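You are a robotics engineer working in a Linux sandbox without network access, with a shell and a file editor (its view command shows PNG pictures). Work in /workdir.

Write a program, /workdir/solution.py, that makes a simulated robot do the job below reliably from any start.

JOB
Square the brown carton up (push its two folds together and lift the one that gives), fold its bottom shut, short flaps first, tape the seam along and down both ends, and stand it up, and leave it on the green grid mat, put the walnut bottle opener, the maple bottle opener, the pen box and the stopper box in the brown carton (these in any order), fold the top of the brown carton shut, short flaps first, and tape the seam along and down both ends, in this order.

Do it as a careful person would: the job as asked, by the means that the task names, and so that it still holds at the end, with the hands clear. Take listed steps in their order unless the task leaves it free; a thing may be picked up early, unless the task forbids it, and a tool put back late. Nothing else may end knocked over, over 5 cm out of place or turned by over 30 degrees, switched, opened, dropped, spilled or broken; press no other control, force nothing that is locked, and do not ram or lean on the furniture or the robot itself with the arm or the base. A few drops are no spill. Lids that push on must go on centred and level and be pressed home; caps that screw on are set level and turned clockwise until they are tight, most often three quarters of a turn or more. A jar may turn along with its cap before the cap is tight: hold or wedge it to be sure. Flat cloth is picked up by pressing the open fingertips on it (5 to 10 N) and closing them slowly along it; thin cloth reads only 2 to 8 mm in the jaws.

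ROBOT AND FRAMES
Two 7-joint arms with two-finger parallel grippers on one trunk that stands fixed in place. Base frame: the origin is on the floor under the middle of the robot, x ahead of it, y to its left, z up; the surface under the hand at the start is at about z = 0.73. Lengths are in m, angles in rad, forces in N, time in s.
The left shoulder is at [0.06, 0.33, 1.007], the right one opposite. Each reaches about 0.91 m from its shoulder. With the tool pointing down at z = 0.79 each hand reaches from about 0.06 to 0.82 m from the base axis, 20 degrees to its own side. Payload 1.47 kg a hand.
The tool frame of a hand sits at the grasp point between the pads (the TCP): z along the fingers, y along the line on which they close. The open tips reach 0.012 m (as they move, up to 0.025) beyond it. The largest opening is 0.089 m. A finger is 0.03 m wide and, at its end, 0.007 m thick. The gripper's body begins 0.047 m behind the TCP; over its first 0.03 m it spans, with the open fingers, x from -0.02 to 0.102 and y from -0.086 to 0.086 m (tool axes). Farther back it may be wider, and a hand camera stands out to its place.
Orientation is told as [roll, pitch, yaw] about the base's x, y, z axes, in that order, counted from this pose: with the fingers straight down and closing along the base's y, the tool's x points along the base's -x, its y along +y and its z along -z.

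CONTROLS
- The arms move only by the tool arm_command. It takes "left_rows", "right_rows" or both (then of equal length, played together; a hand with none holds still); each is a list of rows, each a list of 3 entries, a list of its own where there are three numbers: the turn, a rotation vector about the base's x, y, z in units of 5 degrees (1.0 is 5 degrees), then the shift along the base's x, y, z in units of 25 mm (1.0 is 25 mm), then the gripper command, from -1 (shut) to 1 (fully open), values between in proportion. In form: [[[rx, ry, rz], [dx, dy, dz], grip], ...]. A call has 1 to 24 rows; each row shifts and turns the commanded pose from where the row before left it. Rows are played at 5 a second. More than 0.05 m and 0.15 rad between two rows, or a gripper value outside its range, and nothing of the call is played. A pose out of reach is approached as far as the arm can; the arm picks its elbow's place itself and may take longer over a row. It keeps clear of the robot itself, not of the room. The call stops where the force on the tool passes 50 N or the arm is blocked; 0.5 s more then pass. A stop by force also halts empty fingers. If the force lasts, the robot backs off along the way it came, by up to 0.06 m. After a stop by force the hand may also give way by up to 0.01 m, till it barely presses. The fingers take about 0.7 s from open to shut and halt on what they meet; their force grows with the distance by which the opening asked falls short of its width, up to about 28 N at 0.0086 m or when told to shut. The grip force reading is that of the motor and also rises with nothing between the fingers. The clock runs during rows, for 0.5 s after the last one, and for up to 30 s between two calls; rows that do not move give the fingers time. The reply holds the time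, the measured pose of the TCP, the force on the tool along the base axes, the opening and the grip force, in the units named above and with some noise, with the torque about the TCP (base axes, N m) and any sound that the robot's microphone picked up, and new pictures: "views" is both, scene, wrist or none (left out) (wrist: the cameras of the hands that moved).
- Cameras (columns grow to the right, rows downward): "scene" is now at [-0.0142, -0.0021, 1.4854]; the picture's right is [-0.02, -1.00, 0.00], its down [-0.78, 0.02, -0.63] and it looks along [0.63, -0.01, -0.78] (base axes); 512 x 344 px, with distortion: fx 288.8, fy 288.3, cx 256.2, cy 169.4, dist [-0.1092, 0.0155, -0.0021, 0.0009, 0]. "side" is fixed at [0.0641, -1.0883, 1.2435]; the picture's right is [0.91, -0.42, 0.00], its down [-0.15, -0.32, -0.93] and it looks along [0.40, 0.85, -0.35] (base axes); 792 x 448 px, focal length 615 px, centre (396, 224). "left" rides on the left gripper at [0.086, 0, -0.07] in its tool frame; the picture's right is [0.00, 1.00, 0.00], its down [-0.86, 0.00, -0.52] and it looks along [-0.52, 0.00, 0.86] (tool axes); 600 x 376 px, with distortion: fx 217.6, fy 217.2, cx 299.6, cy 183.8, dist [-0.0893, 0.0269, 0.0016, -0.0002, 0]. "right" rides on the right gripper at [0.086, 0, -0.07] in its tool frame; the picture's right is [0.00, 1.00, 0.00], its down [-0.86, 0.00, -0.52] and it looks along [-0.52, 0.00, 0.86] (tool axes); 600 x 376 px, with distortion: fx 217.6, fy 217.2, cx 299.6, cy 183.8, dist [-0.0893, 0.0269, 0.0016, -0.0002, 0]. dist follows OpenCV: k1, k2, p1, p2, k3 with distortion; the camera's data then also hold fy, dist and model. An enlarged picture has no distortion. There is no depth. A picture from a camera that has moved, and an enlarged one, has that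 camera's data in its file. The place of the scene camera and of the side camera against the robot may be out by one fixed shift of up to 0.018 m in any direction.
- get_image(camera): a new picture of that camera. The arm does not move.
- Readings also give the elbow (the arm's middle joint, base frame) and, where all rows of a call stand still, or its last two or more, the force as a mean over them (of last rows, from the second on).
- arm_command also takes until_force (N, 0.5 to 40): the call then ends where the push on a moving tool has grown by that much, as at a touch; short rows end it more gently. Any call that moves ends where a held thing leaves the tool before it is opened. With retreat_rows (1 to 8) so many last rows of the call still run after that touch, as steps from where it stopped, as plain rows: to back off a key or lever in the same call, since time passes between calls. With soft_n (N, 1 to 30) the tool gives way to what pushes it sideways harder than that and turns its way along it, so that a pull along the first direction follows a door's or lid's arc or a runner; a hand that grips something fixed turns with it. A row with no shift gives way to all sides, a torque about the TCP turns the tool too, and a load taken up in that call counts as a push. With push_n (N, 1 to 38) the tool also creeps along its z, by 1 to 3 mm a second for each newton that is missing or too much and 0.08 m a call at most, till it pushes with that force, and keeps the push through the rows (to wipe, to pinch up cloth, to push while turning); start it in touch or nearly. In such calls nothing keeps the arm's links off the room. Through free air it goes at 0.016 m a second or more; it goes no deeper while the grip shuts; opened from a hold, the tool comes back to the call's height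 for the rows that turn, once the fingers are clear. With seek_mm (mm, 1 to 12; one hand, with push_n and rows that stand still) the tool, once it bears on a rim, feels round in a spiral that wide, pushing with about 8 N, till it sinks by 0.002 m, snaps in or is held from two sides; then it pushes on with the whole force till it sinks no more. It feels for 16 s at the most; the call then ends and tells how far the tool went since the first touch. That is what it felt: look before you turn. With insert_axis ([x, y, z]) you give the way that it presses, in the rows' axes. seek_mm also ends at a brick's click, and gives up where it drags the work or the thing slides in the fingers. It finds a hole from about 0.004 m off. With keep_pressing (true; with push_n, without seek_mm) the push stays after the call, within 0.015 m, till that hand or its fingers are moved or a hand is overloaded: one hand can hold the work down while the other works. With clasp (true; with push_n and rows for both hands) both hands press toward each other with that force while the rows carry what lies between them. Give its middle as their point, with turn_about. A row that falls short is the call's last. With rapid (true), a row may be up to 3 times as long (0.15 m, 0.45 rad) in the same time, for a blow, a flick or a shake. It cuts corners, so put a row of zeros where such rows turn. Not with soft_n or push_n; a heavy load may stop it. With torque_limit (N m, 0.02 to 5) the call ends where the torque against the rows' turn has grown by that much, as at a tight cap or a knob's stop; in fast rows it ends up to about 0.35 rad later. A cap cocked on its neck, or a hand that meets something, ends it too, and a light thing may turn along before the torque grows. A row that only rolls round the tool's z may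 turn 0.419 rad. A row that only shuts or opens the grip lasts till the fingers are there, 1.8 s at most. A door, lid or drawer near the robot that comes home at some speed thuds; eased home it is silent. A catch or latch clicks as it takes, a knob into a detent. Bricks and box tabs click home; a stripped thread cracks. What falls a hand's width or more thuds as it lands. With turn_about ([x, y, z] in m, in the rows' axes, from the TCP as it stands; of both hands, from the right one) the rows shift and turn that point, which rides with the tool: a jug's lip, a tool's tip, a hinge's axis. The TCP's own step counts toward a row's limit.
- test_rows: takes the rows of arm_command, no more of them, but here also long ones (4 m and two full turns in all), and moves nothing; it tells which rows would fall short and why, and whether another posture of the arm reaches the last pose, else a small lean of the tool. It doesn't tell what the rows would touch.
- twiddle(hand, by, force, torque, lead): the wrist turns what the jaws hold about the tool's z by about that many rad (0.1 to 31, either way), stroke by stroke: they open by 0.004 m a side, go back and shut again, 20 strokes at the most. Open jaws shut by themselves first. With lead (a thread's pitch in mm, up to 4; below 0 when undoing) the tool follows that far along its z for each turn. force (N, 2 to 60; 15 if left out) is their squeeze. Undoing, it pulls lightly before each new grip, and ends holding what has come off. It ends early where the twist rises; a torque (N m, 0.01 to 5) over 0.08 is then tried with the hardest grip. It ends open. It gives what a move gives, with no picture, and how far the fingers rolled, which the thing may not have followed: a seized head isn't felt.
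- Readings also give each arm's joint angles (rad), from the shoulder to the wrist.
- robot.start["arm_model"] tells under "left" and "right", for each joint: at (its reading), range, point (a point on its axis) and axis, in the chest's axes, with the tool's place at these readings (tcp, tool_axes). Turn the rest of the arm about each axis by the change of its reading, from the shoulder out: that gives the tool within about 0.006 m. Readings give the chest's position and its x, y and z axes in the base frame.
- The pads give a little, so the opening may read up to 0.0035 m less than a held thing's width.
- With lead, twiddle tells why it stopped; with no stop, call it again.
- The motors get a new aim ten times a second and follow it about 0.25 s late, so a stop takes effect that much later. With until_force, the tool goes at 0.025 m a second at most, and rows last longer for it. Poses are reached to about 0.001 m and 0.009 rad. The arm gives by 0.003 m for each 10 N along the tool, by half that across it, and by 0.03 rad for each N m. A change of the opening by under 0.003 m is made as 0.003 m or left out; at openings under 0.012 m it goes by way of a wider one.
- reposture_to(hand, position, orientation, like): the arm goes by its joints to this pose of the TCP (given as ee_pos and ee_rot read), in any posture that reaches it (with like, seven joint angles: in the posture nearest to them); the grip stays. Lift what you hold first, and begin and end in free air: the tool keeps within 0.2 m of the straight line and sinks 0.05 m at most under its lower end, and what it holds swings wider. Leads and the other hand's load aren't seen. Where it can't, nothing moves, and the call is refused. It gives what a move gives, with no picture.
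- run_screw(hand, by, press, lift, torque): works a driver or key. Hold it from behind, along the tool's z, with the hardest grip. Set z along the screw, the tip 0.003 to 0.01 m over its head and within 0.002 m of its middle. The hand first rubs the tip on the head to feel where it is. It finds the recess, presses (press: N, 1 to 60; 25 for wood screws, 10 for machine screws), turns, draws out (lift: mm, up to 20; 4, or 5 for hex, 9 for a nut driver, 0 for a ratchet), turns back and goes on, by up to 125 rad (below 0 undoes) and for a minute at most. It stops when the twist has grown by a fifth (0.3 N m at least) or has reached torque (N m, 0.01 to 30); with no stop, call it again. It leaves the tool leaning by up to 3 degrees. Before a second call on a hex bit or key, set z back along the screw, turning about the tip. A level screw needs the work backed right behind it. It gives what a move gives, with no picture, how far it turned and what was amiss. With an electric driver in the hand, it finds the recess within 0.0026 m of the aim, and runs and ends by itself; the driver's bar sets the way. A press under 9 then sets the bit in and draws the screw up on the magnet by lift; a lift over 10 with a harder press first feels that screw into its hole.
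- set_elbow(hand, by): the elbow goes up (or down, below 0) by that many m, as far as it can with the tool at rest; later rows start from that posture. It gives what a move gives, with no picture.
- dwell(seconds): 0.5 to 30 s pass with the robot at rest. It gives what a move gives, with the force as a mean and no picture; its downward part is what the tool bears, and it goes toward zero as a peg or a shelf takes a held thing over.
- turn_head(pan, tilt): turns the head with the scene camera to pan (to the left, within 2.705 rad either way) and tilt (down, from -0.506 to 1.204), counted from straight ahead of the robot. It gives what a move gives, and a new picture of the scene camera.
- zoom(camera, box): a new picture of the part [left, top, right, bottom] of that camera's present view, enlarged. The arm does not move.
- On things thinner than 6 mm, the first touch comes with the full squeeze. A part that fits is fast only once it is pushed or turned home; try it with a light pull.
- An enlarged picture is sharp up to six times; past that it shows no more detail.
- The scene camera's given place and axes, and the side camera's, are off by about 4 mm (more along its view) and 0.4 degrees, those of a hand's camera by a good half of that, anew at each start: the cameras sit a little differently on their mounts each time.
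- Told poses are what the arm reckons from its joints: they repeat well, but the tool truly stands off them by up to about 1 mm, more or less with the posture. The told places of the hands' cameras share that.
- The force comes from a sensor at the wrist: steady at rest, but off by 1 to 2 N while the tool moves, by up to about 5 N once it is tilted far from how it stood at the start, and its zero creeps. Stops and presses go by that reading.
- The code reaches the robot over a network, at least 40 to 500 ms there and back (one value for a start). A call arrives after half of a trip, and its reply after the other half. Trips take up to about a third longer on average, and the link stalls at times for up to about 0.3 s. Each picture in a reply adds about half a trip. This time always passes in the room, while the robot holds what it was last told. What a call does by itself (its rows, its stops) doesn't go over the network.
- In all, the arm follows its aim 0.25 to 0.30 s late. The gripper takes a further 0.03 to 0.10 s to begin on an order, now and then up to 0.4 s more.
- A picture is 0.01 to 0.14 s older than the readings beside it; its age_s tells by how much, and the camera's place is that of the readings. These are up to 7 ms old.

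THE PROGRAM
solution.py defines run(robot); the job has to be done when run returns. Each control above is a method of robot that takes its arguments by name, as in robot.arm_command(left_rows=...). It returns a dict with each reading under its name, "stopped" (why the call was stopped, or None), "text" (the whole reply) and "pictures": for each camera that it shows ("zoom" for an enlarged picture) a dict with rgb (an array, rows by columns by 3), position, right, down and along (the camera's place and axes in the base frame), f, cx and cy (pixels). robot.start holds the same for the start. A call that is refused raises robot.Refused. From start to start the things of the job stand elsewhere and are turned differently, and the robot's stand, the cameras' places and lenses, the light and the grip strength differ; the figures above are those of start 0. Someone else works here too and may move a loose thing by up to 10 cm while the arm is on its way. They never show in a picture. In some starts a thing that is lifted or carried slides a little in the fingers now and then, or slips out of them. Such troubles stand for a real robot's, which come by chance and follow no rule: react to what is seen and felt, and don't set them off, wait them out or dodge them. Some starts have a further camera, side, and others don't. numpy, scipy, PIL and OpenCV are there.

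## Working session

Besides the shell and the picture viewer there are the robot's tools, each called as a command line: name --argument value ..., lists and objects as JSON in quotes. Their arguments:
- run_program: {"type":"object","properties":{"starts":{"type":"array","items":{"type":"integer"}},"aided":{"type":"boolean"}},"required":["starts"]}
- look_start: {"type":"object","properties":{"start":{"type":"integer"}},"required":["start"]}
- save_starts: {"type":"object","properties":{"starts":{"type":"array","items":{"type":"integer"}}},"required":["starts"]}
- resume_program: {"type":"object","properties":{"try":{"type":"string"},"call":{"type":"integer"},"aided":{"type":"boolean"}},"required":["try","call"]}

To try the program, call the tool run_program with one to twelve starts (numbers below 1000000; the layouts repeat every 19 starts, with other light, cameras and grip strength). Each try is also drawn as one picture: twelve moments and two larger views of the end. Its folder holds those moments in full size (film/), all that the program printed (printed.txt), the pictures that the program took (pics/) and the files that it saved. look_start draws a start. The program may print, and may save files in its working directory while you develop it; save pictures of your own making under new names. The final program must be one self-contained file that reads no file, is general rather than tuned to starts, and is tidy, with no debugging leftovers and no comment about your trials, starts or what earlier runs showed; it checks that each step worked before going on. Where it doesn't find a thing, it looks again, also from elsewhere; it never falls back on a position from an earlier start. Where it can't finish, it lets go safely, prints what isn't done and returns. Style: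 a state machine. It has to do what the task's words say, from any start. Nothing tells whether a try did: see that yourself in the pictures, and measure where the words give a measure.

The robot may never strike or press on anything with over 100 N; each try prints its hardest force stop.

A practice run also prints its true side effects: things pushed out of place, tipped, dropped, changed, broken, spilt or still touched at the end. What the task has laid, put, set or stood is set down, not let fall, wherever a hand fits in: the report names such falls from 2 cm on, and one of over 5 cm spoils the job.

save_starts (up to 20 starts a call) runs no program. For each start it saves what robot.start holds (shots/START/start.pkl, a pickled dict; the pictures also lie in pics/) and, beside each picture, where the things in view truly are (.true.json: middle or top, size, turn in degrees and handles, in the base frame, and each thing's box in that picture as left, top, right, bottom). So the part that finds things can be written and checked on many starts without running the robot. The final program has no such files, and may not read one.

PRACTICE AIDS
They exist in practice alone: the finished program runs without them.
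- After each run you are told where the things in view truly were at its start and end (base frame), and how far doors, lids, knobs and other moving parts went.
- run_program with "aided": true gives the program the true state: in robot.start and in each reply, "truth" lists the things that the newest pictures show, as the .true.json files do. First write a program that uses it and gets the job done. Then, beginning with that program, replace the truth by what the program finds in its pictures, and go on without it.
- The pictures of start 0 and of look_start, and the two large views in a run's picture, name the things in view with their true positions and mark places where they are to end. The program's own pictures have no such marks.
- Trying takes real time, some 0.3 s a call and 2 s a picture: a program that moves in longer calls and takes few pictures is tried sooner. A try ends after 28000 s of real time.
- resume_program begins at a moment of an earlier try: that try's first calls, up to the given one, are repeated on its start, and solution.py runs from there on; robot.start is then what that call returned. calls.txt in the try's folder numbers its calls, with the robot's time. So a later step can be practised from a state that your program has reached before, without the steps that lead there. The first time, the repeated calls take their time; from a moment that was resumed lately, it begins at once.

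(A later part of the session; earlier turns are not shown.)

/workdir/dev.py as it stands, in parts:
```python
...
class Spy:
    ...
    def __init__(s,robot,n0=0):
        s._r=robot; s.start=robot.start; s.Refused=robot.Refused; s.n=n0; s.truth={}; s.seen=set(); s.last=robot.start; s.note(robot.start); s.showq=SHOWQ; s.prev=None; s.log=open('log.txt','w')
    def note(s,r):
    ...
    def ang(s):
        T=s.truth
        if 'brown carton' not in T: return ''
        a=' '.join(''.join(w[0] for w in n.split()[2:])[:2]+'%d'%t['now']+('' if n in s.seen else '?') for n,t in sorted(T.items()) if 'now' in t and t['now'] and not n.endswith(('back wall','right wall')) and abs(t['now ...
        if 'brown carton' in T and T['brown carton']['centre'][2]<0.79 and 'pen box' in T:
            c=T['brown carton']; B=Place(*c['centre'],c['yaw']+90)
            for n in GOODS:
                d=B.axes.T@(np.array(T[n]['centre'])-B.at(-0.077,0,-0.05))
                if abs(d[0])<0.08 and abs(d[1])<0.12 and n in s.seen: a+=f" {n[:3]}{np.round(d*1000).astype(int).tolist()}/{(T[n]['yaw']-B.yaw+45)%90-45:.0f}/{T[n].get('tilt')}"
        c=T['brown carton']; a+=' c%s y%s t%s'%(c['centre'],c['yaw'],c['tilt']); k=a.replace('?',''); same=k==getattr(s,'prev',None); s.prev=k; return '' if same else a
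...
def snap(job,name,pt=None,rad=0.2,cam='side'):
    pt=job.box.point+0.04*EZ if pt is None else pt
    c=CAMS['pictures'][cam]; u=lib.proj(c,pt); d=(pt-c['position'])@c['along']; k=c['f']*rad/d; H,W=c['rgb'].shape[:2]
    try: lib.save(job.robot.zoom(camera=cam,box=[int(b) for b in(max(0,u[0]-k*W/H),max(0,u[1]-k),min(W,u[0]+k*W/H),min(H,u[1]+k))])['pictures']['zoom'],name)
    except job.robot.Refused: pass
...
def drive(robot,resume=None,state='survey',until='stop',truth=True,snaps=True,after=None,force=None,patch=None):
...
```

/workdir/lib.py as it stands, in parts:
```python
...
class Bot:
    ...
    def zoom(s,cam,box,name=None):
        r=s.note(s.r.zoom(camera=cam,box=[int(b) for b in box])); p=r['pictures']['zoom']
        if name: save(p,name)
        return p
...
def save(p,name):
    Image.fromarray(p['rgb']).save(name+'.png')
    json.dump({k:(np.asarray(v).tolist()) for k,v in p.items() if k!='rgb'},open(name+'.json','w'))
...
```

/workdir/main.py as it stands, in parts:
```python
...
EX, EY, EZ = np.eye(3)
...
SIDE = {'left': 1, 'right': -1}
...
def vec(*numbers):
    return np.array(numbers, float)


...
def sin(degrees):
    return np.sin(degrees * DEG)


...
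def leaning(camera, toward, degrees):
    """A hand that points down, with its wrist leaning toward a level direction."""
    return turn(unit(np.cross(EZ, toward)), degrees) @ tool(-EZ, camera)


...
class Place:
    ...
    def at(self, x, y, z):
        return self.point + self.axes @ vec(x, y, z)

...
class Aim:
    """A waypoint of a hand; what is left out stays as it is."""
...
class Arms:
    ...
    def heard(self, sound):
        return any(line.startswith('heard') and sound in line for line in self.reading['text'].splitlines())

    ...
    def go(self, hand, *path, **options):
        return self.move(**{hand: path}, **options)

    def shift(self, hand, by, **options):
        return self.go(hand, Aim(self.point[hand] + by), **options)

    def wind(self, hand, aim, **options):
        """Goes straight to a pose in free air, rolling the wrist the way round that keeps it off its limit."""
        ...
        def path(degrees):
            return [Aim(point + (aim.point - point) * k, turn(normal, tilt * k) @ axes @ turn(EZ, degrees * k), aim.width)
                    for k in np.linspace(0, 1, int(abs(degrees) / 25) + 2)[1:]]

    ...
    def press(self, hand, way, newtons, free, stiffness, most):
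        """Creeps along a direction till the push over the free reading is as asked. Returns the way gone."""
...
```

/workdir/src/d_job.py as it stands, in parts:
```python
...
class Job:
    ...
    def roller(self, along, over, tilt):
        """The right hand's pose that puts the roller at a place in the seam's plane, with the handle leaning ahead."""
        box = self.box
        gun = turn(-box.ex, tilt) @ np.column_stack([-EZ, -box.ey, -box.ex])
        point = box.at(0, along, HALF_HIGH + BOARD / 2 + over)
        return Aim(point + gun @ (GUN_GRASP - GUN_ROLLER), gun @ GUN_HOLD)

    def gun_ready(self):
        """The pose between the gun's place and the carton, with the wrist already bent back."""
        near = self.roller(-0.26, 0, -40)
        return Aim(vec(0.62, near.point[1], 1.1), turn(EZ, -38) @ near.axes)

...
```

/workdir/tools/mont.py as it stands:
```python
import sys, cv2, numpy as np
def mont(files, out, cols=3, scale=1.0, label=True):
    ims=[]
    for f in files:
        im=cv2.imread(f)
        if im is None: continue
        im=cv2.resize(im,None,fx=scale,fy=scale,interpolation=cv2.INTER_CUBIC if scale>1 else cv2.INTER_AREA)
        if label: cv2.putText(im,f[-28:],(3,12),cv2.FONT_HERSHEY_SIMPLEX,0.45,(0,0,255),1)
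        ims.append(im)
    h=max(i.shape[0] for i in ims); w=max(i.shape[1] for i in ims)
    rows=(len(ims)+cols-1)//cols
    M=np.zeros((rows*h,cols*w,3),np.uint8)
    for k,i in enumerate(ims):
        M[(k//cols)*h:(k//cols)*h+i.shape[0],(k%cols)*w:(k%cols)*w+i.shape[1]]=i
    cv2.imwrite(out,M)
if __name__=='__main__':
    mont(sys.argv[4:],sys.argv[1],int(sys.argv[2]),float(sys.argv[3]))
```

```bash
cd /workdir && sed -i "s/if 'brown carton' in T and T\['brown carton'\]\['centre'\]\[2\]<0.79 and 'pen box' in T:/if s.goods and T['brown carton']['centre'][2]<0.79 and 'pen box' in T:/; s/s.showq=SHOWQ;/s.showq=SHOWQ; s.goods=False;/" dev.py; W=400 tools/lg | sed -E 's/ (map|sto|wal|pen)\[[^ ]* [^ ]* [^ ]*//g; s/bb90 |fb90 |lb89 |rb89 |lw89 //g; s/stopped in row.*/STOP/; s/ e\[[^]]*\]//g' | cut -c1-170 | awk '!/first_end:/ || NR%3==0'
```

```text
== short_flaps
204 short_flaps:472 t530 L[0.521 0.061 0.973] F[-0.2 -0.2 -0.4] w0 q[-0.9 0.3 1.5 2.1 -0.0 0.8 1.5] c[0.623, -0.13, 0.78] y-75.0 t90
205 short_flaps:472 t533 L[0.522 0.021 0.97] F[-0.4 0.3 -0.5] w0 q[-0.5 0.3 1.1 2.0 0.0 0.8 2.4] 
206 short_flaps:473 t536 R[0.588 -0.226 0.984] F[0.5 0.3 0.6] w89 q[0.3 0.2 -0.1 1.7 0.0 1.2 -0.1] 
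207 short_flaps:474 t538 L[0.526 0.006 0.949] F[-0.1 0.5 -0.3] w0 q[-0.5 0.3 1.1 2.0 -0.1 0.7 2.4] R[0.587 -0.226 0.948] F[0.2 0.3 0.4] w89 q[0.3 0.2 -0.1 1.8 0.0 1.1 -0.
208 short_flaps:475 t539 L[0.526 0.001 0.889] F[-0.1 0.3 0.4] w0 q[-0.3 0.4 1.0 2.0 -0.2 0.6 2.5] R[0.588 -0.226 0.883] F[0.3 0.5 0.5] w89 q[0.3 0.3 -0.1 1.9 0.0 0.9 -0.1
209 short_flaps:477 t543 L[0.544 -0.055 0.876] F[0.3 3.2 2.0] w0 q[-0.2 0.6 0.9 1.9 -0.3 0.5 2.6] R[0.573 -0.169 0.871] F[0.8 -4.2 1.7] w89 q[0.4 0.3 -0.1 1.9 0.0 0.9 0.0
210 short_flaps:478 t545 L[0.546 -0.061 0.857] F[-1.7 3.8 5.6] w0 q[-0.3 0.7 1.0 2.1 -0.3 0.2 2.5] r4N lt84 rt51 c[0.623, -0.13, 0.78] y-76.0 t90
211 short_flaps:479 t548 R[0.568 -0.145 0.838] F[1.2 -1.7 4.2] w89 q[0.4 0.4 -0.1 1.9 0.0 0.8 0.1] lt90 rt90 c[0.623, -0.13, 0.78] y-76.0 t90
212 short_flaps:480 t550 L[0.503 0.016 0.93] F[-0.2 -0.1 0.0] w0 q[-0.9 0.6 1.5 2.3 -0.2 0.3 2.4] r5N 
== long_flaps
214 long_flaps:497 t555 L[0.447 -0.067 0.892] F[0.8 -0.3 0.0] w4 q[-0.6 0.8 1.3 2.5 -0.1 -0.3 2.2] r4N lt90 rt90 c[0.623, -0.129, 0.78] y-75.0 t90
215 long_flaps:498 t559 L[0.504 -0.052 0.853] F[0.5 -0.6 0.1] w4 q[-0.7 1.4 1.3 1.9 0.1 0.6 2.5] r5N bt67 lt90 rt90 c[0.622, -0.128, 0.78] y-75.0 t90
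216 long_flaps:496 t564 R[0.672 -0.313 0.947] F[0.2 1.2 0.2] w40 q[-0.2 1.0 -0.1 0.9 0.9 1.9 1.0] bt67 lt88 rt88 c[0.622, -0.128, 0.78] y-75.0 t90
217 long_flaps:497 t567 R[0.65 -0.232 0.891] F[-1.2 1.4 -0.3] w4 q[-0.1 0.8 -0.1 1.3 0.9 1.6 0.9] bb89 bt67 lt88 rt88 c[0.622, -0.128, 0.78] y-75.0 t90
218 long_flaps:498 t571 R[0.593 -0.247 0.852] F[-0.4 1.0 2.5] w4 q[-0.3 0.6 -0.0 2.0 1.5 1.4 -0.7] bb89 bt67 ft67 lt88 rt88 c[0.622, -0.128, 0.78] y-75.0 t90
219 long_flaps:499 t573 L[0.488 -0.056 0.876] F[-0.7 -0.2 0.1] w4 q[-0.7 1.2 1.3 2.2 0.0 0.3 2.4] R[0.608 -0.243 0.875] F[0.2 1.7 0.9] w4 q[-0.2 0.5 -0.1 1.9 1.3 1.3 -0.1
220 long_flaps:500 t576 L[0.5 0.016 0.909] F[-0.4 0.0 -0.3] w30 q[-1.0 1.2 1.4 2.2 0.0 0.5 2.4] R[0.598 -0.316 0.908] F[-0.2 1.3 -0.4] w30 q[-0.3 0.5 -0.1 1.8 1.2 1.5 -0.
221 long_flaps:501 t581 L[0.488 0.082 0.98] F[-0.3 0.6 -0.3] w30 q[-1.1 0.9 1.8 2.1 -0.8 1.1 1.3] R[0.609 -0.382 0.98] F[-0.2 1.0 -0.3] w30 q[-0.1 0.4 -0.2 1.5 0.4 1.5 -0
== shut
224 shut:514 t587 L[0.531 -0.08 0.935] F[-0.4 0.1 -0.3] w89 q[-0.6 1.3 1.6 1.9 -1.3 0.8 0.0] bb89 bt35 fb89? ft32 lt85 rt85 c[0.622, -0.128, 0.78] y-75.0 t90
225 shut:516 t592 L[0.53 -0.074 0.859] F[0.1 -1.9 9.2] w41 q[-0.6 1.4 1.4 2.0 -1.5 0.7 0.1] bt87 fb89? ft87 lt89 rt89 c[0.622, -0.128, 0.78] y-75.0 t90
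226 shut:517 t593 L[0.529 -0.074 0.856] F[-0.5 -1.0 11.5] w41 q[-0.6 1.4 1.4 2.0 -1.5 0.7 0.1] bt90 fb89? ft90 lt89 rt89 c[0.622, -0.128, 0.78] y-75.0 t90
227 shut:517 t595 L[0.529 -0.074 0.856] F[-1.0 -0.1 14.1] w41 q[-0.6 1.4 1.4 2.0 -1.5 0.7 0.1] bt90 fb89? ft90 lt90 rt90 c[0.622, -0.128, 0.78] y-75.0 t90
== take_gun
229 take_gun:540 t597 l14N R[0.616 -0.506 1.05] F[0.1 0.6 0.1] w30 q[-0.3 0.7 -0.2 0.9 0.4 1.8 -0.7] 
230 take_gun:541 t602 l14N R[0.666 -0.505 0.925] F[0.5 0.5 -0.5] w30 q[0.0 0.6 -0.5 1.3 0.3 1.2 2.6] 
232 take_gun:543 t607 l14N R[0.669 -0.505 0.764] F[-0.7 0.7 2.6] w22 q[0.0 0.9 -0.4 1.5 0.4 0.9 2.6] 
233 take_gun:544 t609 l14N R[0.669 -0.505 0.864] F[0.3 0.6 -4.6] w22 q[0.1 0.7 -0.5 1.4 0.3 1.1 2.6] 
== first_end
237 first_end:552 t620 l14N R[0.621 -0.547 1.099] F[-0.4 0.8 -3.5] w22 q[-1.2 0.4 1.0 2.4 0.2 -1.1 0.3] 
240 first_end:556 t626 l14N R[0.615 -0.422 0.91] F[0.4 0.4 -3.8] w22 q[-1.2 1.0 0.7 2.3 -0.9 -1.1 0.3] 
243 first_end:556 t630 l14N R[0.613 -0.414 0.91] F[1.4 -4.0 -3.6] w22 q[-1.2 1.0 0.7 2.3 -0.8 -1.1 0.2]  heard: snap, rip
246 first_end:558 t644 l14N R[0.568 -0.241 1.044] F[0.6 0.6 -4.0] w22 q[-0.8 0.3 0.9 2.7 -0.1 -1.3 -0.4] 
249 first_end:561 t648 l14N R[0.568 -0.241 1.041] F[0.4 0.4 2.5] w22 q[-0.8 0.4 0.9 2.7 -0.1 -1.3 -0.4]  heard: rip
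== seam
252 seam:568 t654 L[0.528 -0.072 0.87] F[-0.3 0.1 -0.4] w40 q[-0.6 1.4 1.5 2.0 -1.5 0.7 0.0] r4N 
253 seam:569 t658 L[0.552 0.33 1.202] F[-0.2 0.2 -0.6] w45 q[-1.0 0.8 2.0 1.2 -0.8 2.0 -0.8] r4N 
254 seam:573 t663 R[0.509 -0.02 1.013] F[0.8 -0.3 2.6] w22 !J6=-1.59 q[0.1 0.6 0.9 2.4 0.5 -1.6 -1.2]  heard: rip, rip, rip, rip
255 seam:573 t669 R[0.476 0.108 0.952] F[0.3 0.7 2.5] w22 !J6=-1.53 q[0.8 0.8 0.4 2.0 0.8 -1.5 -1.6] bb90? bt90 fb89? ft90 lb89? lt89 rb89? rt89 c[0.622, -0.128, 0.78] y-
== last_end
257 last_end:582 t674 L[0.555 -0.152 0.862] F[-0.6 0.6 -0.5] w45 q[0.1 1.0 1.0 1.4 -1.1 1.0 0.8] bt90 fb89? ft90 lb89? lt89 rb89? rt89 c[0.622, -0.128, 0.78] y-75.0 t90
258 last_end:583 t676 L[0.556 -0.152 0.858] F[0.0 0.5 -0.4] w45 q[0.1 1.0 1.0 1.4 -1.1 1.0 0.8] 
259 last_end:583 t678 L[0.556 -0.152 0.856] F[-0.5 1.5 2.7] w46 q[0.1 1.0 1.0 1.4 -1.1 1.0 0.8] 
260 last_end:583 t679 L[0.556 -0.152 0.856] F[-2.1 3.4 7.4] w46 q[0.1 1.0 1.0 1.4 -1.1 1.0 0.8] 
261 last_end:583 t681 L[0.556 -0.153 0.856] F[-1.7 2.9 8.2] w46 q[0.1 1.0 1.0 1.4 -1.1 1.0 0.8] 
== down_end
263 down_end:588 t687 l9N R[0.467 0.138 0.917] F[0.5 0.7 -3.8] w22 !J6=-1.51 q[1.0 1.0 0.3 1.8 0.8 -1.5 -1.6]  heard: rip
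264 down_end:590 t688 l8N R[0.467 0.136 0.918] F[-0.3 4.0 -3.4] w22 !J6=-1.51 q[1.0 1.0 0.3 1.8 0.8 -1.5 -1.6] bb90? bt90 fb89? ft90 lb89? lt89 rt89 c[0.622, -0.128, 0.78
265 down_end:591 t692 l8N R[0.467 0.136 0.873] F[0.0 3.1 -3.6] w22 !J6=-1.48 q[1.1 1.1 0.2 1.8 0.9 -1.5 -1.5] bb90? bt90 fb89? ft90 lb89? lt89 rt89 c[0.622, -0.128, 0.78]
266 down_end:593 t694 l8N R[0.48 0.087 0.93] F[-0.1 2.1 -4.2] w22 !J6=-1.50 q[0.9 0.8 0.2 2.1 0.8 -1.5 -1.1] bb90? bt90 fb89? ft90 lb89? lt89 rt89 c[0.622, -0.129, 0.78] 
267 down_end:598 t697 l8N R[0.464 0.149 0.987] F[0.6 0.2 -3.6] w22 q[1.0 0.8 0.2 1.9 1.0 -1.4 -1.5]  heard: snap
== put_gun
269 put_gun:603 t699 L[0.556 -0.152 0.879] F[-0.7 0.6 -0.2] w45 q[0.1 1.0 1.1 1.4 -1.1 1.0 0.8] r4N 
270 put_gun:604 t703 L[0.502 0.33 1.201] F[-0.2 0.4 -0.7] w45 q[-1.5 0.9 2.2 1.7 -0.8 1.7 0.1] r4N 
271 put_gun:605 t708 R[0.621 -0.549 1.098] F[0.3 -0.1 -4.6] w22 q[-0.1 0.2 -0.3 2.4 0.0 -1.1 0.7] 
272 put_gun:607 t715 R[0.667 -0.507 0.99] F[0.4 0.4 -4.2] w22 q[0.4 0.9 -1.2 1.3 0.8 1.5 2.3] 
273 put_gun:607 t717 R[0.669 -0.506 0.984] F[0.3 0.4 -4.4] w22 q[0.4 0.9 -1.2 1.1 0.8 1.6 2.4] 
274 put_gun:608 t719 R[0.669 -0.505 0.784] F[0.4 0.4 -4.3] w22 q[0.4 1.1 -1.1 1.4 1.0 1.2 2.3] 
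275 put_gun:609 t722 R[0.668 -0.506 0.764] F[0.1 0.7 -1.9] w22 q[0.4 1.1 -1.1 1.4 1.0 1.2 2.3]  STOP
276 put_gun:610 t725 R[0.668 -0.506 0.963] F[0.2 0.6 -0.4] w50 q[0.4 0.9 -1.2 1.2 0.8 1.5 2.4] 
== finish
278 park:340 t730 L[0.36 0.52 1.12] F[-0.2 0.8 0.0] w45 q[-0.4 -0.4 -0.1 2.0 -0.0 1.6 -0.5] 
279 park:340 t735 R[0.36 -0.56 1.12] F[0.3 0.4 -0.1] w50 q[0.0 -0.4 -0.5 1.9 -0.2 1.6 -0.5] 
```

```bash
cd /workdir && grep -n heard runs/041_start0/log.txt | sed -E 's/ q\[.*heard/ heard/' | cut -c1-140; ls runs/041_start0/s2*.png; python3 tools/mont.py tmp/m.png 2 0.9 runs/041_start0/s250_first_end.png runs/041_start0/s280_finish.png
```

```text
38:242 first_end:556 t629 l14N R[0.613 -0.416 0.909] F[0.8 -2.0 -3.7] w22 heard: rip
39:243 first_end:556 t630 l14N R[0.613 -0.414 0.91] F[1.4 -4.0 -3.6] w22 heard: snap, rip
40:244 first_end:558 t636 l14N R[0.599 -0.359 1.012] F[0.2 0.4 -4.2] w22 heard: snap, rip
45:249 first_end:561 t648 l14N R[0.568 -0.241 1.041] F[0.4 0.4 2.5] w22 heard: rip
46:250 first_end:563 t651 l14N R[0.554 -0.188 1.04] F[0.2 -0.3 3.1] w22 heard: rip, rip
50:254 seam:573 t663 R[0.509 -0.02 1.013] F[0.8 -0.3 2.6] w22 !J6=-1.59 heard: rip, rip, rip, rip
51:255 seam:573 t669 R[0.476 0.108 0.952] F[0.3 0.7 2.5] w22 !J6=-1.53 heard: rip, rip, rip, rip
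59:263 down_end:588 t687 l9N R[0.467 0.138 0.917] F[0.5 0.7 -3.8] w22 !J6=-1.51 heard: rip
62:266 down_end:593 t694 l8N R[0.48 0.087 0.93] F[-0.1 2.1 -4.2] w22 !J6=-1.50 heard: snap, rip
63:267 down_end:598 t697 l8N R[0.464 0.149 0.987] F[0.6 0.2 -3.6] w22 heard: snap
runs/041_start0/s212_short_flaps.png
runs/041_start0/s221_long_flaps.png
runs/041_start0/s227_shut.png
runs/041_start0/s233_take_gun.png
runs/041_start0/s250_first_end.png
runs/041_start0/s255_seam.png
runs/041_start0/s261_last_end.png
runs/041_start0/s267_down_end.png
runs/041_start0/s276_put_gun.png
runs/041_start0/s279_finish.png[ WARN:0@0.020] global loadsave.cpp:275 findDecoder imread_('runs/041_start0/s280_finish.png'): can't open/read file: check file path/integrity
```

View /workdir/tmp/m.png

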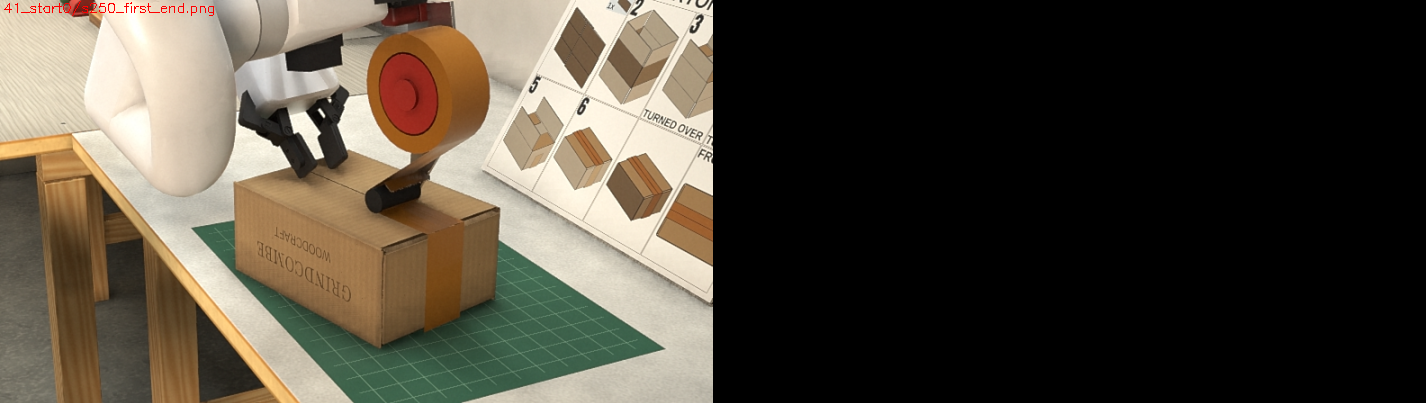

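```bash
cd /workdir && cat > solution.py <<'E'
import sys,glob; sys.path.insert(0,'/workdir')
import dev
from dev import *
def after(job):
    a=job.arms; b=job.box
    snap(job,'h0',rad=0.09); snap(job,'h1',rad=0.12,cam='scene')
    for h,n in(('left','h2'),('right','h3')):
        o=SIDE[h]*b.ey
        a.wind(h,Aim(b.point+0.24*o+0.06*EZ,leaning(-o,o,55),0.089))
        lib.save(job.robot.zoom(camera=h,box=[200,70,400,250])['pictures']['zoom'],n)
def run(robot): drive(robot,glob.glob('/workdir/runs/041_start0/m*_stop.pkl')[0],after=after)
E
ls runs/041_start0/m*_stop.pkl
```

```text
runs/041_start0/m280_stop.pkl
```

resume_program --try "041_start0" --call 280 --aided true

```text
start 0: the program ran to its end; ended at 747 s after 6 calls; force stops 0; side effects: none; picture: runs/042_start0/film.png
truly, at the start (base frame, m): brown carton middle [0.532, -0.108, 0.732], turned -69.0 degrees; green grid mat top [0.588, -0.16, 0.73], turned -90.0 degrees; walnut bottle opener middle [0.511, 0.105, 0.741], turned 102.0 degrees; brown carton inside top [0.493, -0.123, 0.808], turned -69.0 degrees; maple bottle opener middle [0.489, 0.262, 0.741], turned -11.0 degrees; pen box middle [0.639, 0.276, 0.743], turned 44.0 degrees; stopper box middle [0.688, 0.111, 0.749], turned 45.0 degrees; brown carton back bottom flap middle [0.506, -0.279, 0.741], turned to 0.0 degrees (shut 90.0, open 0.0); brown carton right bottom flap middle [0.522, -0.31, 0.734], turned to -0.0 degrees (shut 90.0, open 0.0); brown carton back wall middle [0.586, -0.247, 0.741], turned to 178.0 degrees (shut 90.0, open 0.0); brown carton front bottom flap middle [0.452, -0.139, 0.732], turned to 0.0 degrees (shut 90.0, open 0.0); brown carton left bottom flap middle [0.443,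 -0.105, 0.738], turned to 0.0 degrees (shut 90.0, open 0.0); brown carton right wall middle [0.599, -0.28, 0.734], turned to 2.0 degrees (shut 90.0, open 0.0); brown carton left wall middle [0.52, -0.075, 0.738], turned to 2.0 degrees (shut 90.0, open 0.0); brown carton back top flap middle [0.667, -0.216, 0.741], turned to 0.0 degrees (shut 90.0, open 0.0); brown carton right top flap middle [0.676, -0.25, 0.734], turned to -0.0 degrees (shut 90.0, open 0.0)
truly, at the end (base frame, m): brown carton middle [0.622, -0.129, 0.78], turned -75.0 degrees; pen box middle [0.54, -0.172, 0.793], turned 14.0 degrees; brown carton right wall middle [0.577, -0.257, 0.78], turned to 89.8 degrees (shut 90.0, open 0.0); brown carton left wall middle [0.519, -0.04, 0.78], turned to 89.8 degrees (shut 90.0, open 0.0); brown carton right top flap middle [0.567, -0.22, 0.824], turned to 89.9 degrees (shut 90.0, open 0.0); brown carton left top flap middle [0.529, -0.077, 0.824], turned to 89.9 degrees (shut 90.0, open 0.0); red tape gun middle [0.722, -0.486, 0.759], turned 3.0 degrees; brown carton back top flap middle [0.511, -0.159, 0.828], turned to 90.2 degrees (shut 90.0, open 0.0); brown carton front top flap middle [0.585, -0.138, 0.828], turned to 90.2 degrees (shut 90.0, open 0.0); brown carton back wall middle [0.474, -0.168, 0.78], turned to 90.2 degrees (shut 90.0, open 0.0); carton leaflet middle [0.932, -0.129, 0.863], turned -91.0 degrees
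truly, parts that move: brown carton back bottom flap turns from 90 (shut) to 0 (open) degrees: 0 at the start, 0 to 90 on the way, 90 at the end; brown carton right bottom flap turns from 90 (shut) to 0 (open) degrees: -0 at the start, -0 to 89.7 on the way, 89.7 at the end; brown carton back wall turns from 90 (shut) to 0 (open) degrees: 178 at the start, 90.2 to 178 on the way, 90.2 at the end; brown carton front bottom flap turns from 90 (shut) to 0 (open) degrees: 0 at the start, 0 to 90 on the way, 90 at the end; brown carton left bottom flap turns from 90 (shut) to 0 (open) degrees: 0 at the start, 0 to 0 on the way, 0 at the end; brown carton right wall turns from 90 (shut) to 0 (open) degrees: 2 at the start, 2 to 89.8 on the way, 89.8 at the end; brown carton left wall turns from 90 (shut) to 0 (open) degrees: 2 at the start, 2 to 89.8 on the way, 89.8 at the end; brown carton back top flap turns from 90 (shut) to 0 (open) degrees: 0 at the start, -1 to 90.3 on the way, 90.2 at the end
real 8
```

```bash
cd /workdir && python3 tools/mont.py tmp/m.png 2 1 runs/042_start0/h[0-3].png
```

```text
(no output)
```

View /workdir/tmp/m.png

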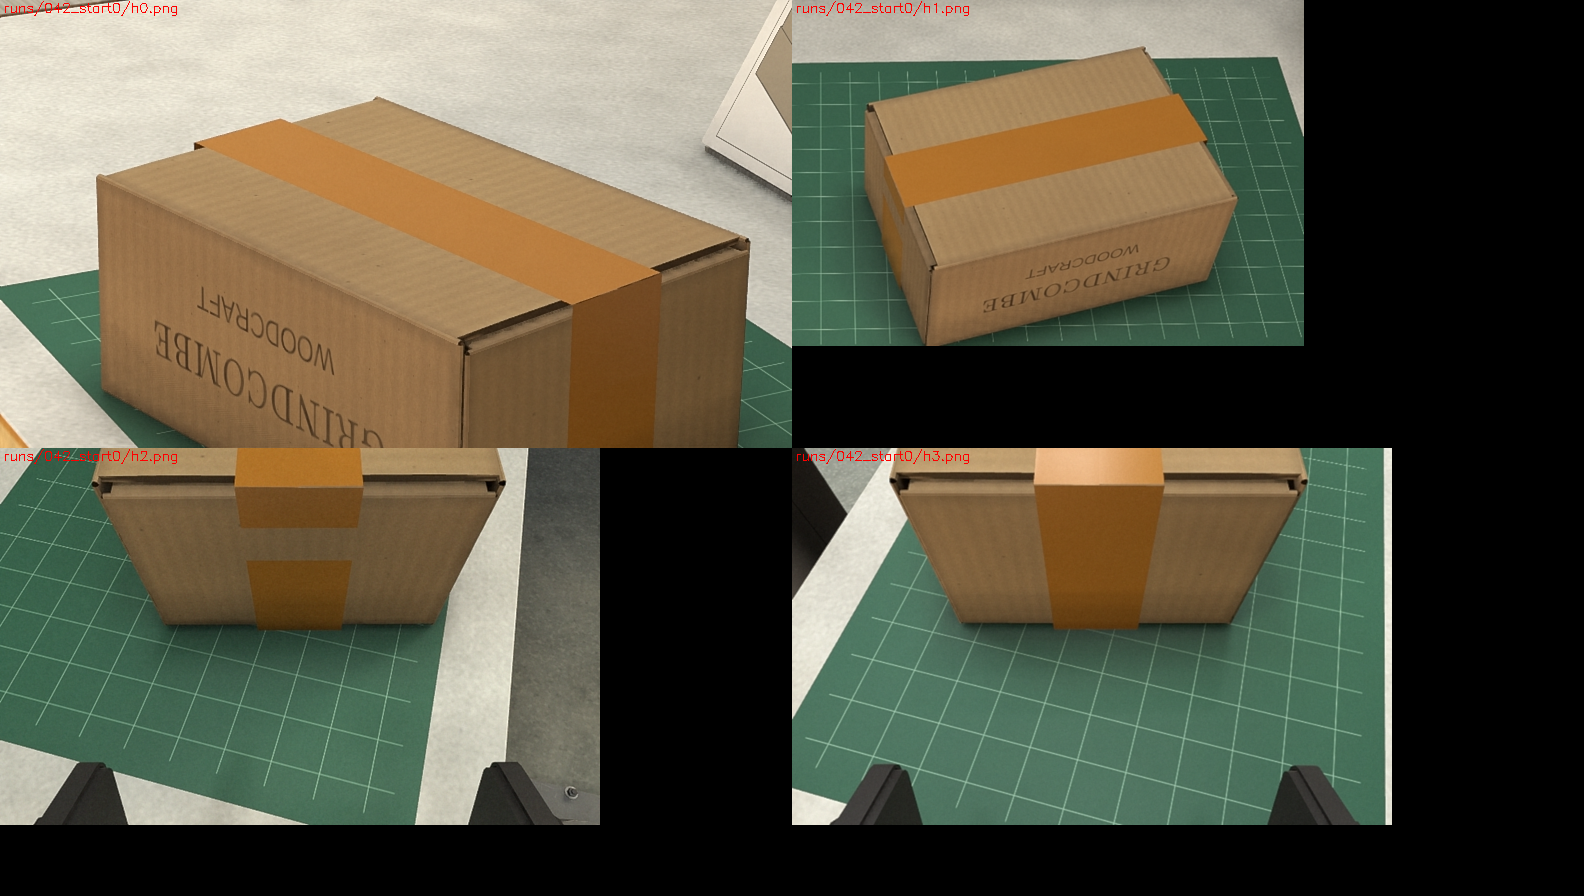

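```bash
cd /workdir
cat > solution.py <<'E'
import sys,glob; sys.path.insert(0,'/workdir')
import dev
from dev import *
def after(job):
    arms=a=job.arms; b=box=job.box; far=job.far; self=job
    arms.press('left', -EZ, 13, np.zeros(3), 1500, 0.025)
    arms.go('right', self.roller(far - 0.012, self.over - 0.002, 66), self.roller(far - 0.004, 0.004, 67),
            self.roller(far - 0.001, -0.003, 68), self.roller(far - 0.001, -0.01, 70), step=0.003, rest=3)
    wall = far - 0.001 - arms.press('right', -box.ey, 5.5, self.free, 900, 0.015)
    for v in(-0.02,-0.03,-0.04,-0.05): arms.go('right', self.roller(wall, v, 70), step=0.005, rest=2)
    for tilt in (58,52,48,45,42,39,36):
        arms.go('right', self.roller(wall + max(0.0, 0.0273 * sin(66 - tilt) - 0.012), -0.05, tilt), swing=0.06, rest=2)
        if arms.heard('snap'): break
    arms.go('right', self.roller(wall + 0.03, -0.05, tilt), step=0.015)
    arms.go('right', self.roller(wall + 0.035, 0.03, 60), step=0.015)
    arms.shift('left', 0.03 * EZ, step=0.01)
    arms.go('left', Aim(box.at(0, 0.07, 0.21)), Aim(box.at(0, 0.2, 0.31)), Aim(vec(0.5, 0.33, 1.2)))
    arms.go('right', self.roller(0.05, 0.07, 40), self.roller(-0.1, 0.07, 0), self.gun_ready())
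    o=b.ey
    a.wind('left',Aim(b.point+0.24*o+0.06*EZ,leaning(-o,o,55),0.089))
    lib.save(job.robot.zoom(camera='left',box=[200,70,400,250])['pictures']['zoom'],'h0')
def run(robot): drive(robot,'/workdir/runs/041_start0/m262_down_end.pkl',until='down_end',after=after)
E
```

```text
(no output)
```

resume_program --try "041_start0" --call 262 --aided true

```text
start 0: the program ran to its end; ended at 712 s after 17 calls; force stops 0; side effects: tape gun is still touched; picture: runs/043_start0/film.png
truly, at the start (base frame, m): brown carton middle [0.532, -0.108, 0.732], turned -69.0 degrees; green grid mat top [0.588, -0.16, 0.73], turned -90.0 degrees; walnut bottle opener middle [0.511, 0.105, 0.741], turned 102.0 degrees; brown carton inside top [0.493, -0.123, 0.808], turned -69.0 degrees; maple bottle opener middle [0.489, 0.262, 0.741], turned -11.0 degrees; pen box middle [0.639, 0.276, 0.743], turned 44.0 degrees; stopper box middle [0.688, 0.111, 0.749], turned 45.0 degrees; brown carton back bottom flap middle [0.506, -0.279, 0.741], turned to 0.0 degrees (shut 90.0, open 0.0); brown carton right bottom flap middle [0.522, -0.31, 0.734], turned to -0.0 degrees (shut 90.0, open 0.0); brown carton back wall middle [0.586, -0.247, 0.741], turned to 178.0 degrees (shut 90.0, open 0.0); brown carton front bottom flap middle [0.452, -0.139, 0.732], turned to 0.0 degrees (shut 90.0, open 0.0); brown carton left bottom flap middle [0.443, -0.105, 0.738], turned to 0.0 degrees (shut 90.0, open 0.0); brown carton right wall middle [0.599, -0.28, 0.734], turned to 2.0 degrees (shut 90.0, open 0.0); brown carton left wall middle [0.52, -0.075, 0.738], turned to 2.0 degrees (shut 90.0, open 0.0); brown carton back top flap middle [0.667, -0.216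, 0.741], turned to 0.0 degrees (shut 90.0, open 0.0); brown carton right top flap middle [0.676, -0.25, 0.734], turned to -0.0 degrees (shut 90.0, open 0.0)
truly, at the end (base frame, m): brown carton middle [0.623, -0.13, 0.78], turned -75.0 degrees; pen box middle [0.541, -0.173, 0.793], turned 14.0 degrees; brown carton front top flap middle [0.586, -0.14, 0.828], turned to 90.3 degrees (shut 90.0, open 0.0); brown carton back top flap middle [0.511, -0.16, 0.828], turned to 90.3 degrees (shut 90.0, open 0.0); red tape gun middle [0.484, 0.094, 0.972], turned -75.0 degrees; brown carton right top flap middle [0.567, -0.221, 0.824], turned to 90.0 degrees (shut 90.0, open 0.0); brown carton left top flap middle [0.53, -0.078, 0.824], turned to 90.0 degrees (shut 90.0, open 0.0); brown carton back wall middle [0.474, -0.17, 0.78], turned to 90.2 degrees (shut 90.0, open 0.0); brown carton right wall middle [0.577, -0.258, 0.78], turned to 89.8 degrees (shut 90.0, open 0.0); brown carton left wall middle [0.52, -0.042, 0.78], turned to 89.8 degrees (shut 90.0, open 0.0); brown carton back bottom flap middle [0.511, -0.16, 0.732], turned to 90.0 degrees (shut 90.0, open 0.0); carton leaflet middle [0.932, -0.129, 0.863], turned -91.0 degrees
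truly, parts that move: brown carton back bottom flap turns from 90 (shut) to 0 (open) degrees: 0 at the start, 0 to 90 on the way, 90 at the end; brown carton right bottom flap turns from 90 (shut) to 0 (open) degrees: -0 at the start, -0 to 89.7 on the way, 89.7 at the end; brown carton back wall turns from 90 (shut) to 0 (open) degrees: 178 at the start, 90.2 to 178 on the way, 90.2 at the end; brown carton front bottom flap turns from 90 (shut) to 0 (open) degrees: 0 at the start, 0 to 90 on the way, 90 at the end; brown carton left bottom flap turns from 90 (shut) to 0 (open) degrees: 0 at the start, 0 to 0 on the way, 0 at the end; brown carton right wall turns from 90 (shut) to 0 (open) degrees: 2 at the start, 2 to 89.8 on the way, 89.8 at the end; brown carton left wall turns from 90 (shut) to 0 (open) degrees: 2 at the start, 2 to 89.8 on the way, 89.8 at the end; brown carton back top flap turns from 90 (shut) to 0 (open) degrees: 0 at the start, -1 to 90.3 on the way, 90.3 at the end
TROUBLE a move was stopped: stopped in row 3 (left hand): the held thing left the tool; the commanded pose is now the measured one
real 43
```

```bash
cd /workdir && tools/lg | sed -E 's/ bb.* t90//' | head -20; python3 tools/mont.py tmp/m.png 1 0.7 runs/043_start0/h0.png
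```

```text
263 after:6 t683 L[0.556 -0.153 0.856] F[-3.2 4.9 12.1] w46
264 after:7 t688 l13N R[0.467 0.139 0.918] F[0.2 1.5 -4.1] w22 !J6=-1.51 heard: rip
265 after:9 t690 l12N R[0.467 0.136 0.918] F[-0.6 4.4 -3.9] w22 !J6=-1.50
266 after:9 t691 l11N R[0.467 0.135 0.919] F[-0.7 5.6 -3.5] w22 !J6=-1.50 
267 after:10 t693 l11N R[0.467 0.135 0.908] F[-1.1 5.7 -3.5] w22 !J6=-1.51 heard: rip
268 after:10 t695 l11N R[0.468 0.135 0.898] F[-0.7 4.9 -3.8] w22 !J6=-1.50 
269 after:10 t696 l11N R[0.467 0.135 0.888] F[-0.3 4.9 -3.7] w22 !J6=-1.49  heard: rip
270 after:10 t698 l11N R[0.467 0.135 0.879] F[-0.9 5.5 -3.1] w22 !J6=-1.50  heard: snap, rip
271 after:12 t700 l11N R[0.474 0.111 0.911] F[-0.6 3.6 -4.4] w22 !J6=-1.48 
272 after:12 t702 l11N R[0.478 0.096 0.926] F[-0.4 3.4 -4.0] w22 !J6=-1.48 
273 after:12 t704 l11N R[0.481 0.086 0.935] F[-0.4 3.3 -4.2] w22 !J6=-1.49 
274 after:12 t705 l11N R[0.483 0.078 0.942] F[0.0 3.1 -3.7] w22 !J6=-1.49 
275 after:12 t707 l11N R[0.485 0.07 0.947] F[-0.8 3.5 -4.5] w22 !J6=-1.49  heard: snap
276 after:14 t708 l11N R[0.479 0.097 0.948] F[0.5 0.5 -4.1] w22 !J6=-1.48 
277 after:15 t710 l11N R[0.465 0.147 0.987] F[0.1 0.2 -3.2] w22 
278 after:16 t711 L[0.556 -0.152 0.875] F[-0.4 0.6 0.1] w45 r4N  stopped in row 3 (left hand): the held thing left the tool; the commanded pose is now the measured one
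TROUBLE a move was stopped: stopped in row 3 (left hand): the held thing left the tool; the commanded pose is now the measured one[ WARN:0@0.007] global loadsave.cpp:275 findDecoder imread_('runs/043_start0/h0.png'): can't open/read file: check file path/integrity
Traceback (most recent call last):
  File "/workdir/tools/mont.py", line 17, in <module>
    mont(sys.argv[4:],sys.argv[1],int(sys.argv[2]),float(sys.argv[3]))
    ~~~~^^^^^^^^^^^^^^^^^^^^^^^^^^^^^^^^^^^^^^^^^^^^^^^^^^^^^^^^^^^^^^
  File "/workdir/tools/mont.py", line 10, in mont
    h=max(i.shape[0] for i in ims); w=max(i.shape[1] for i in ims)
ValueError: max() iterable argument is empty
```

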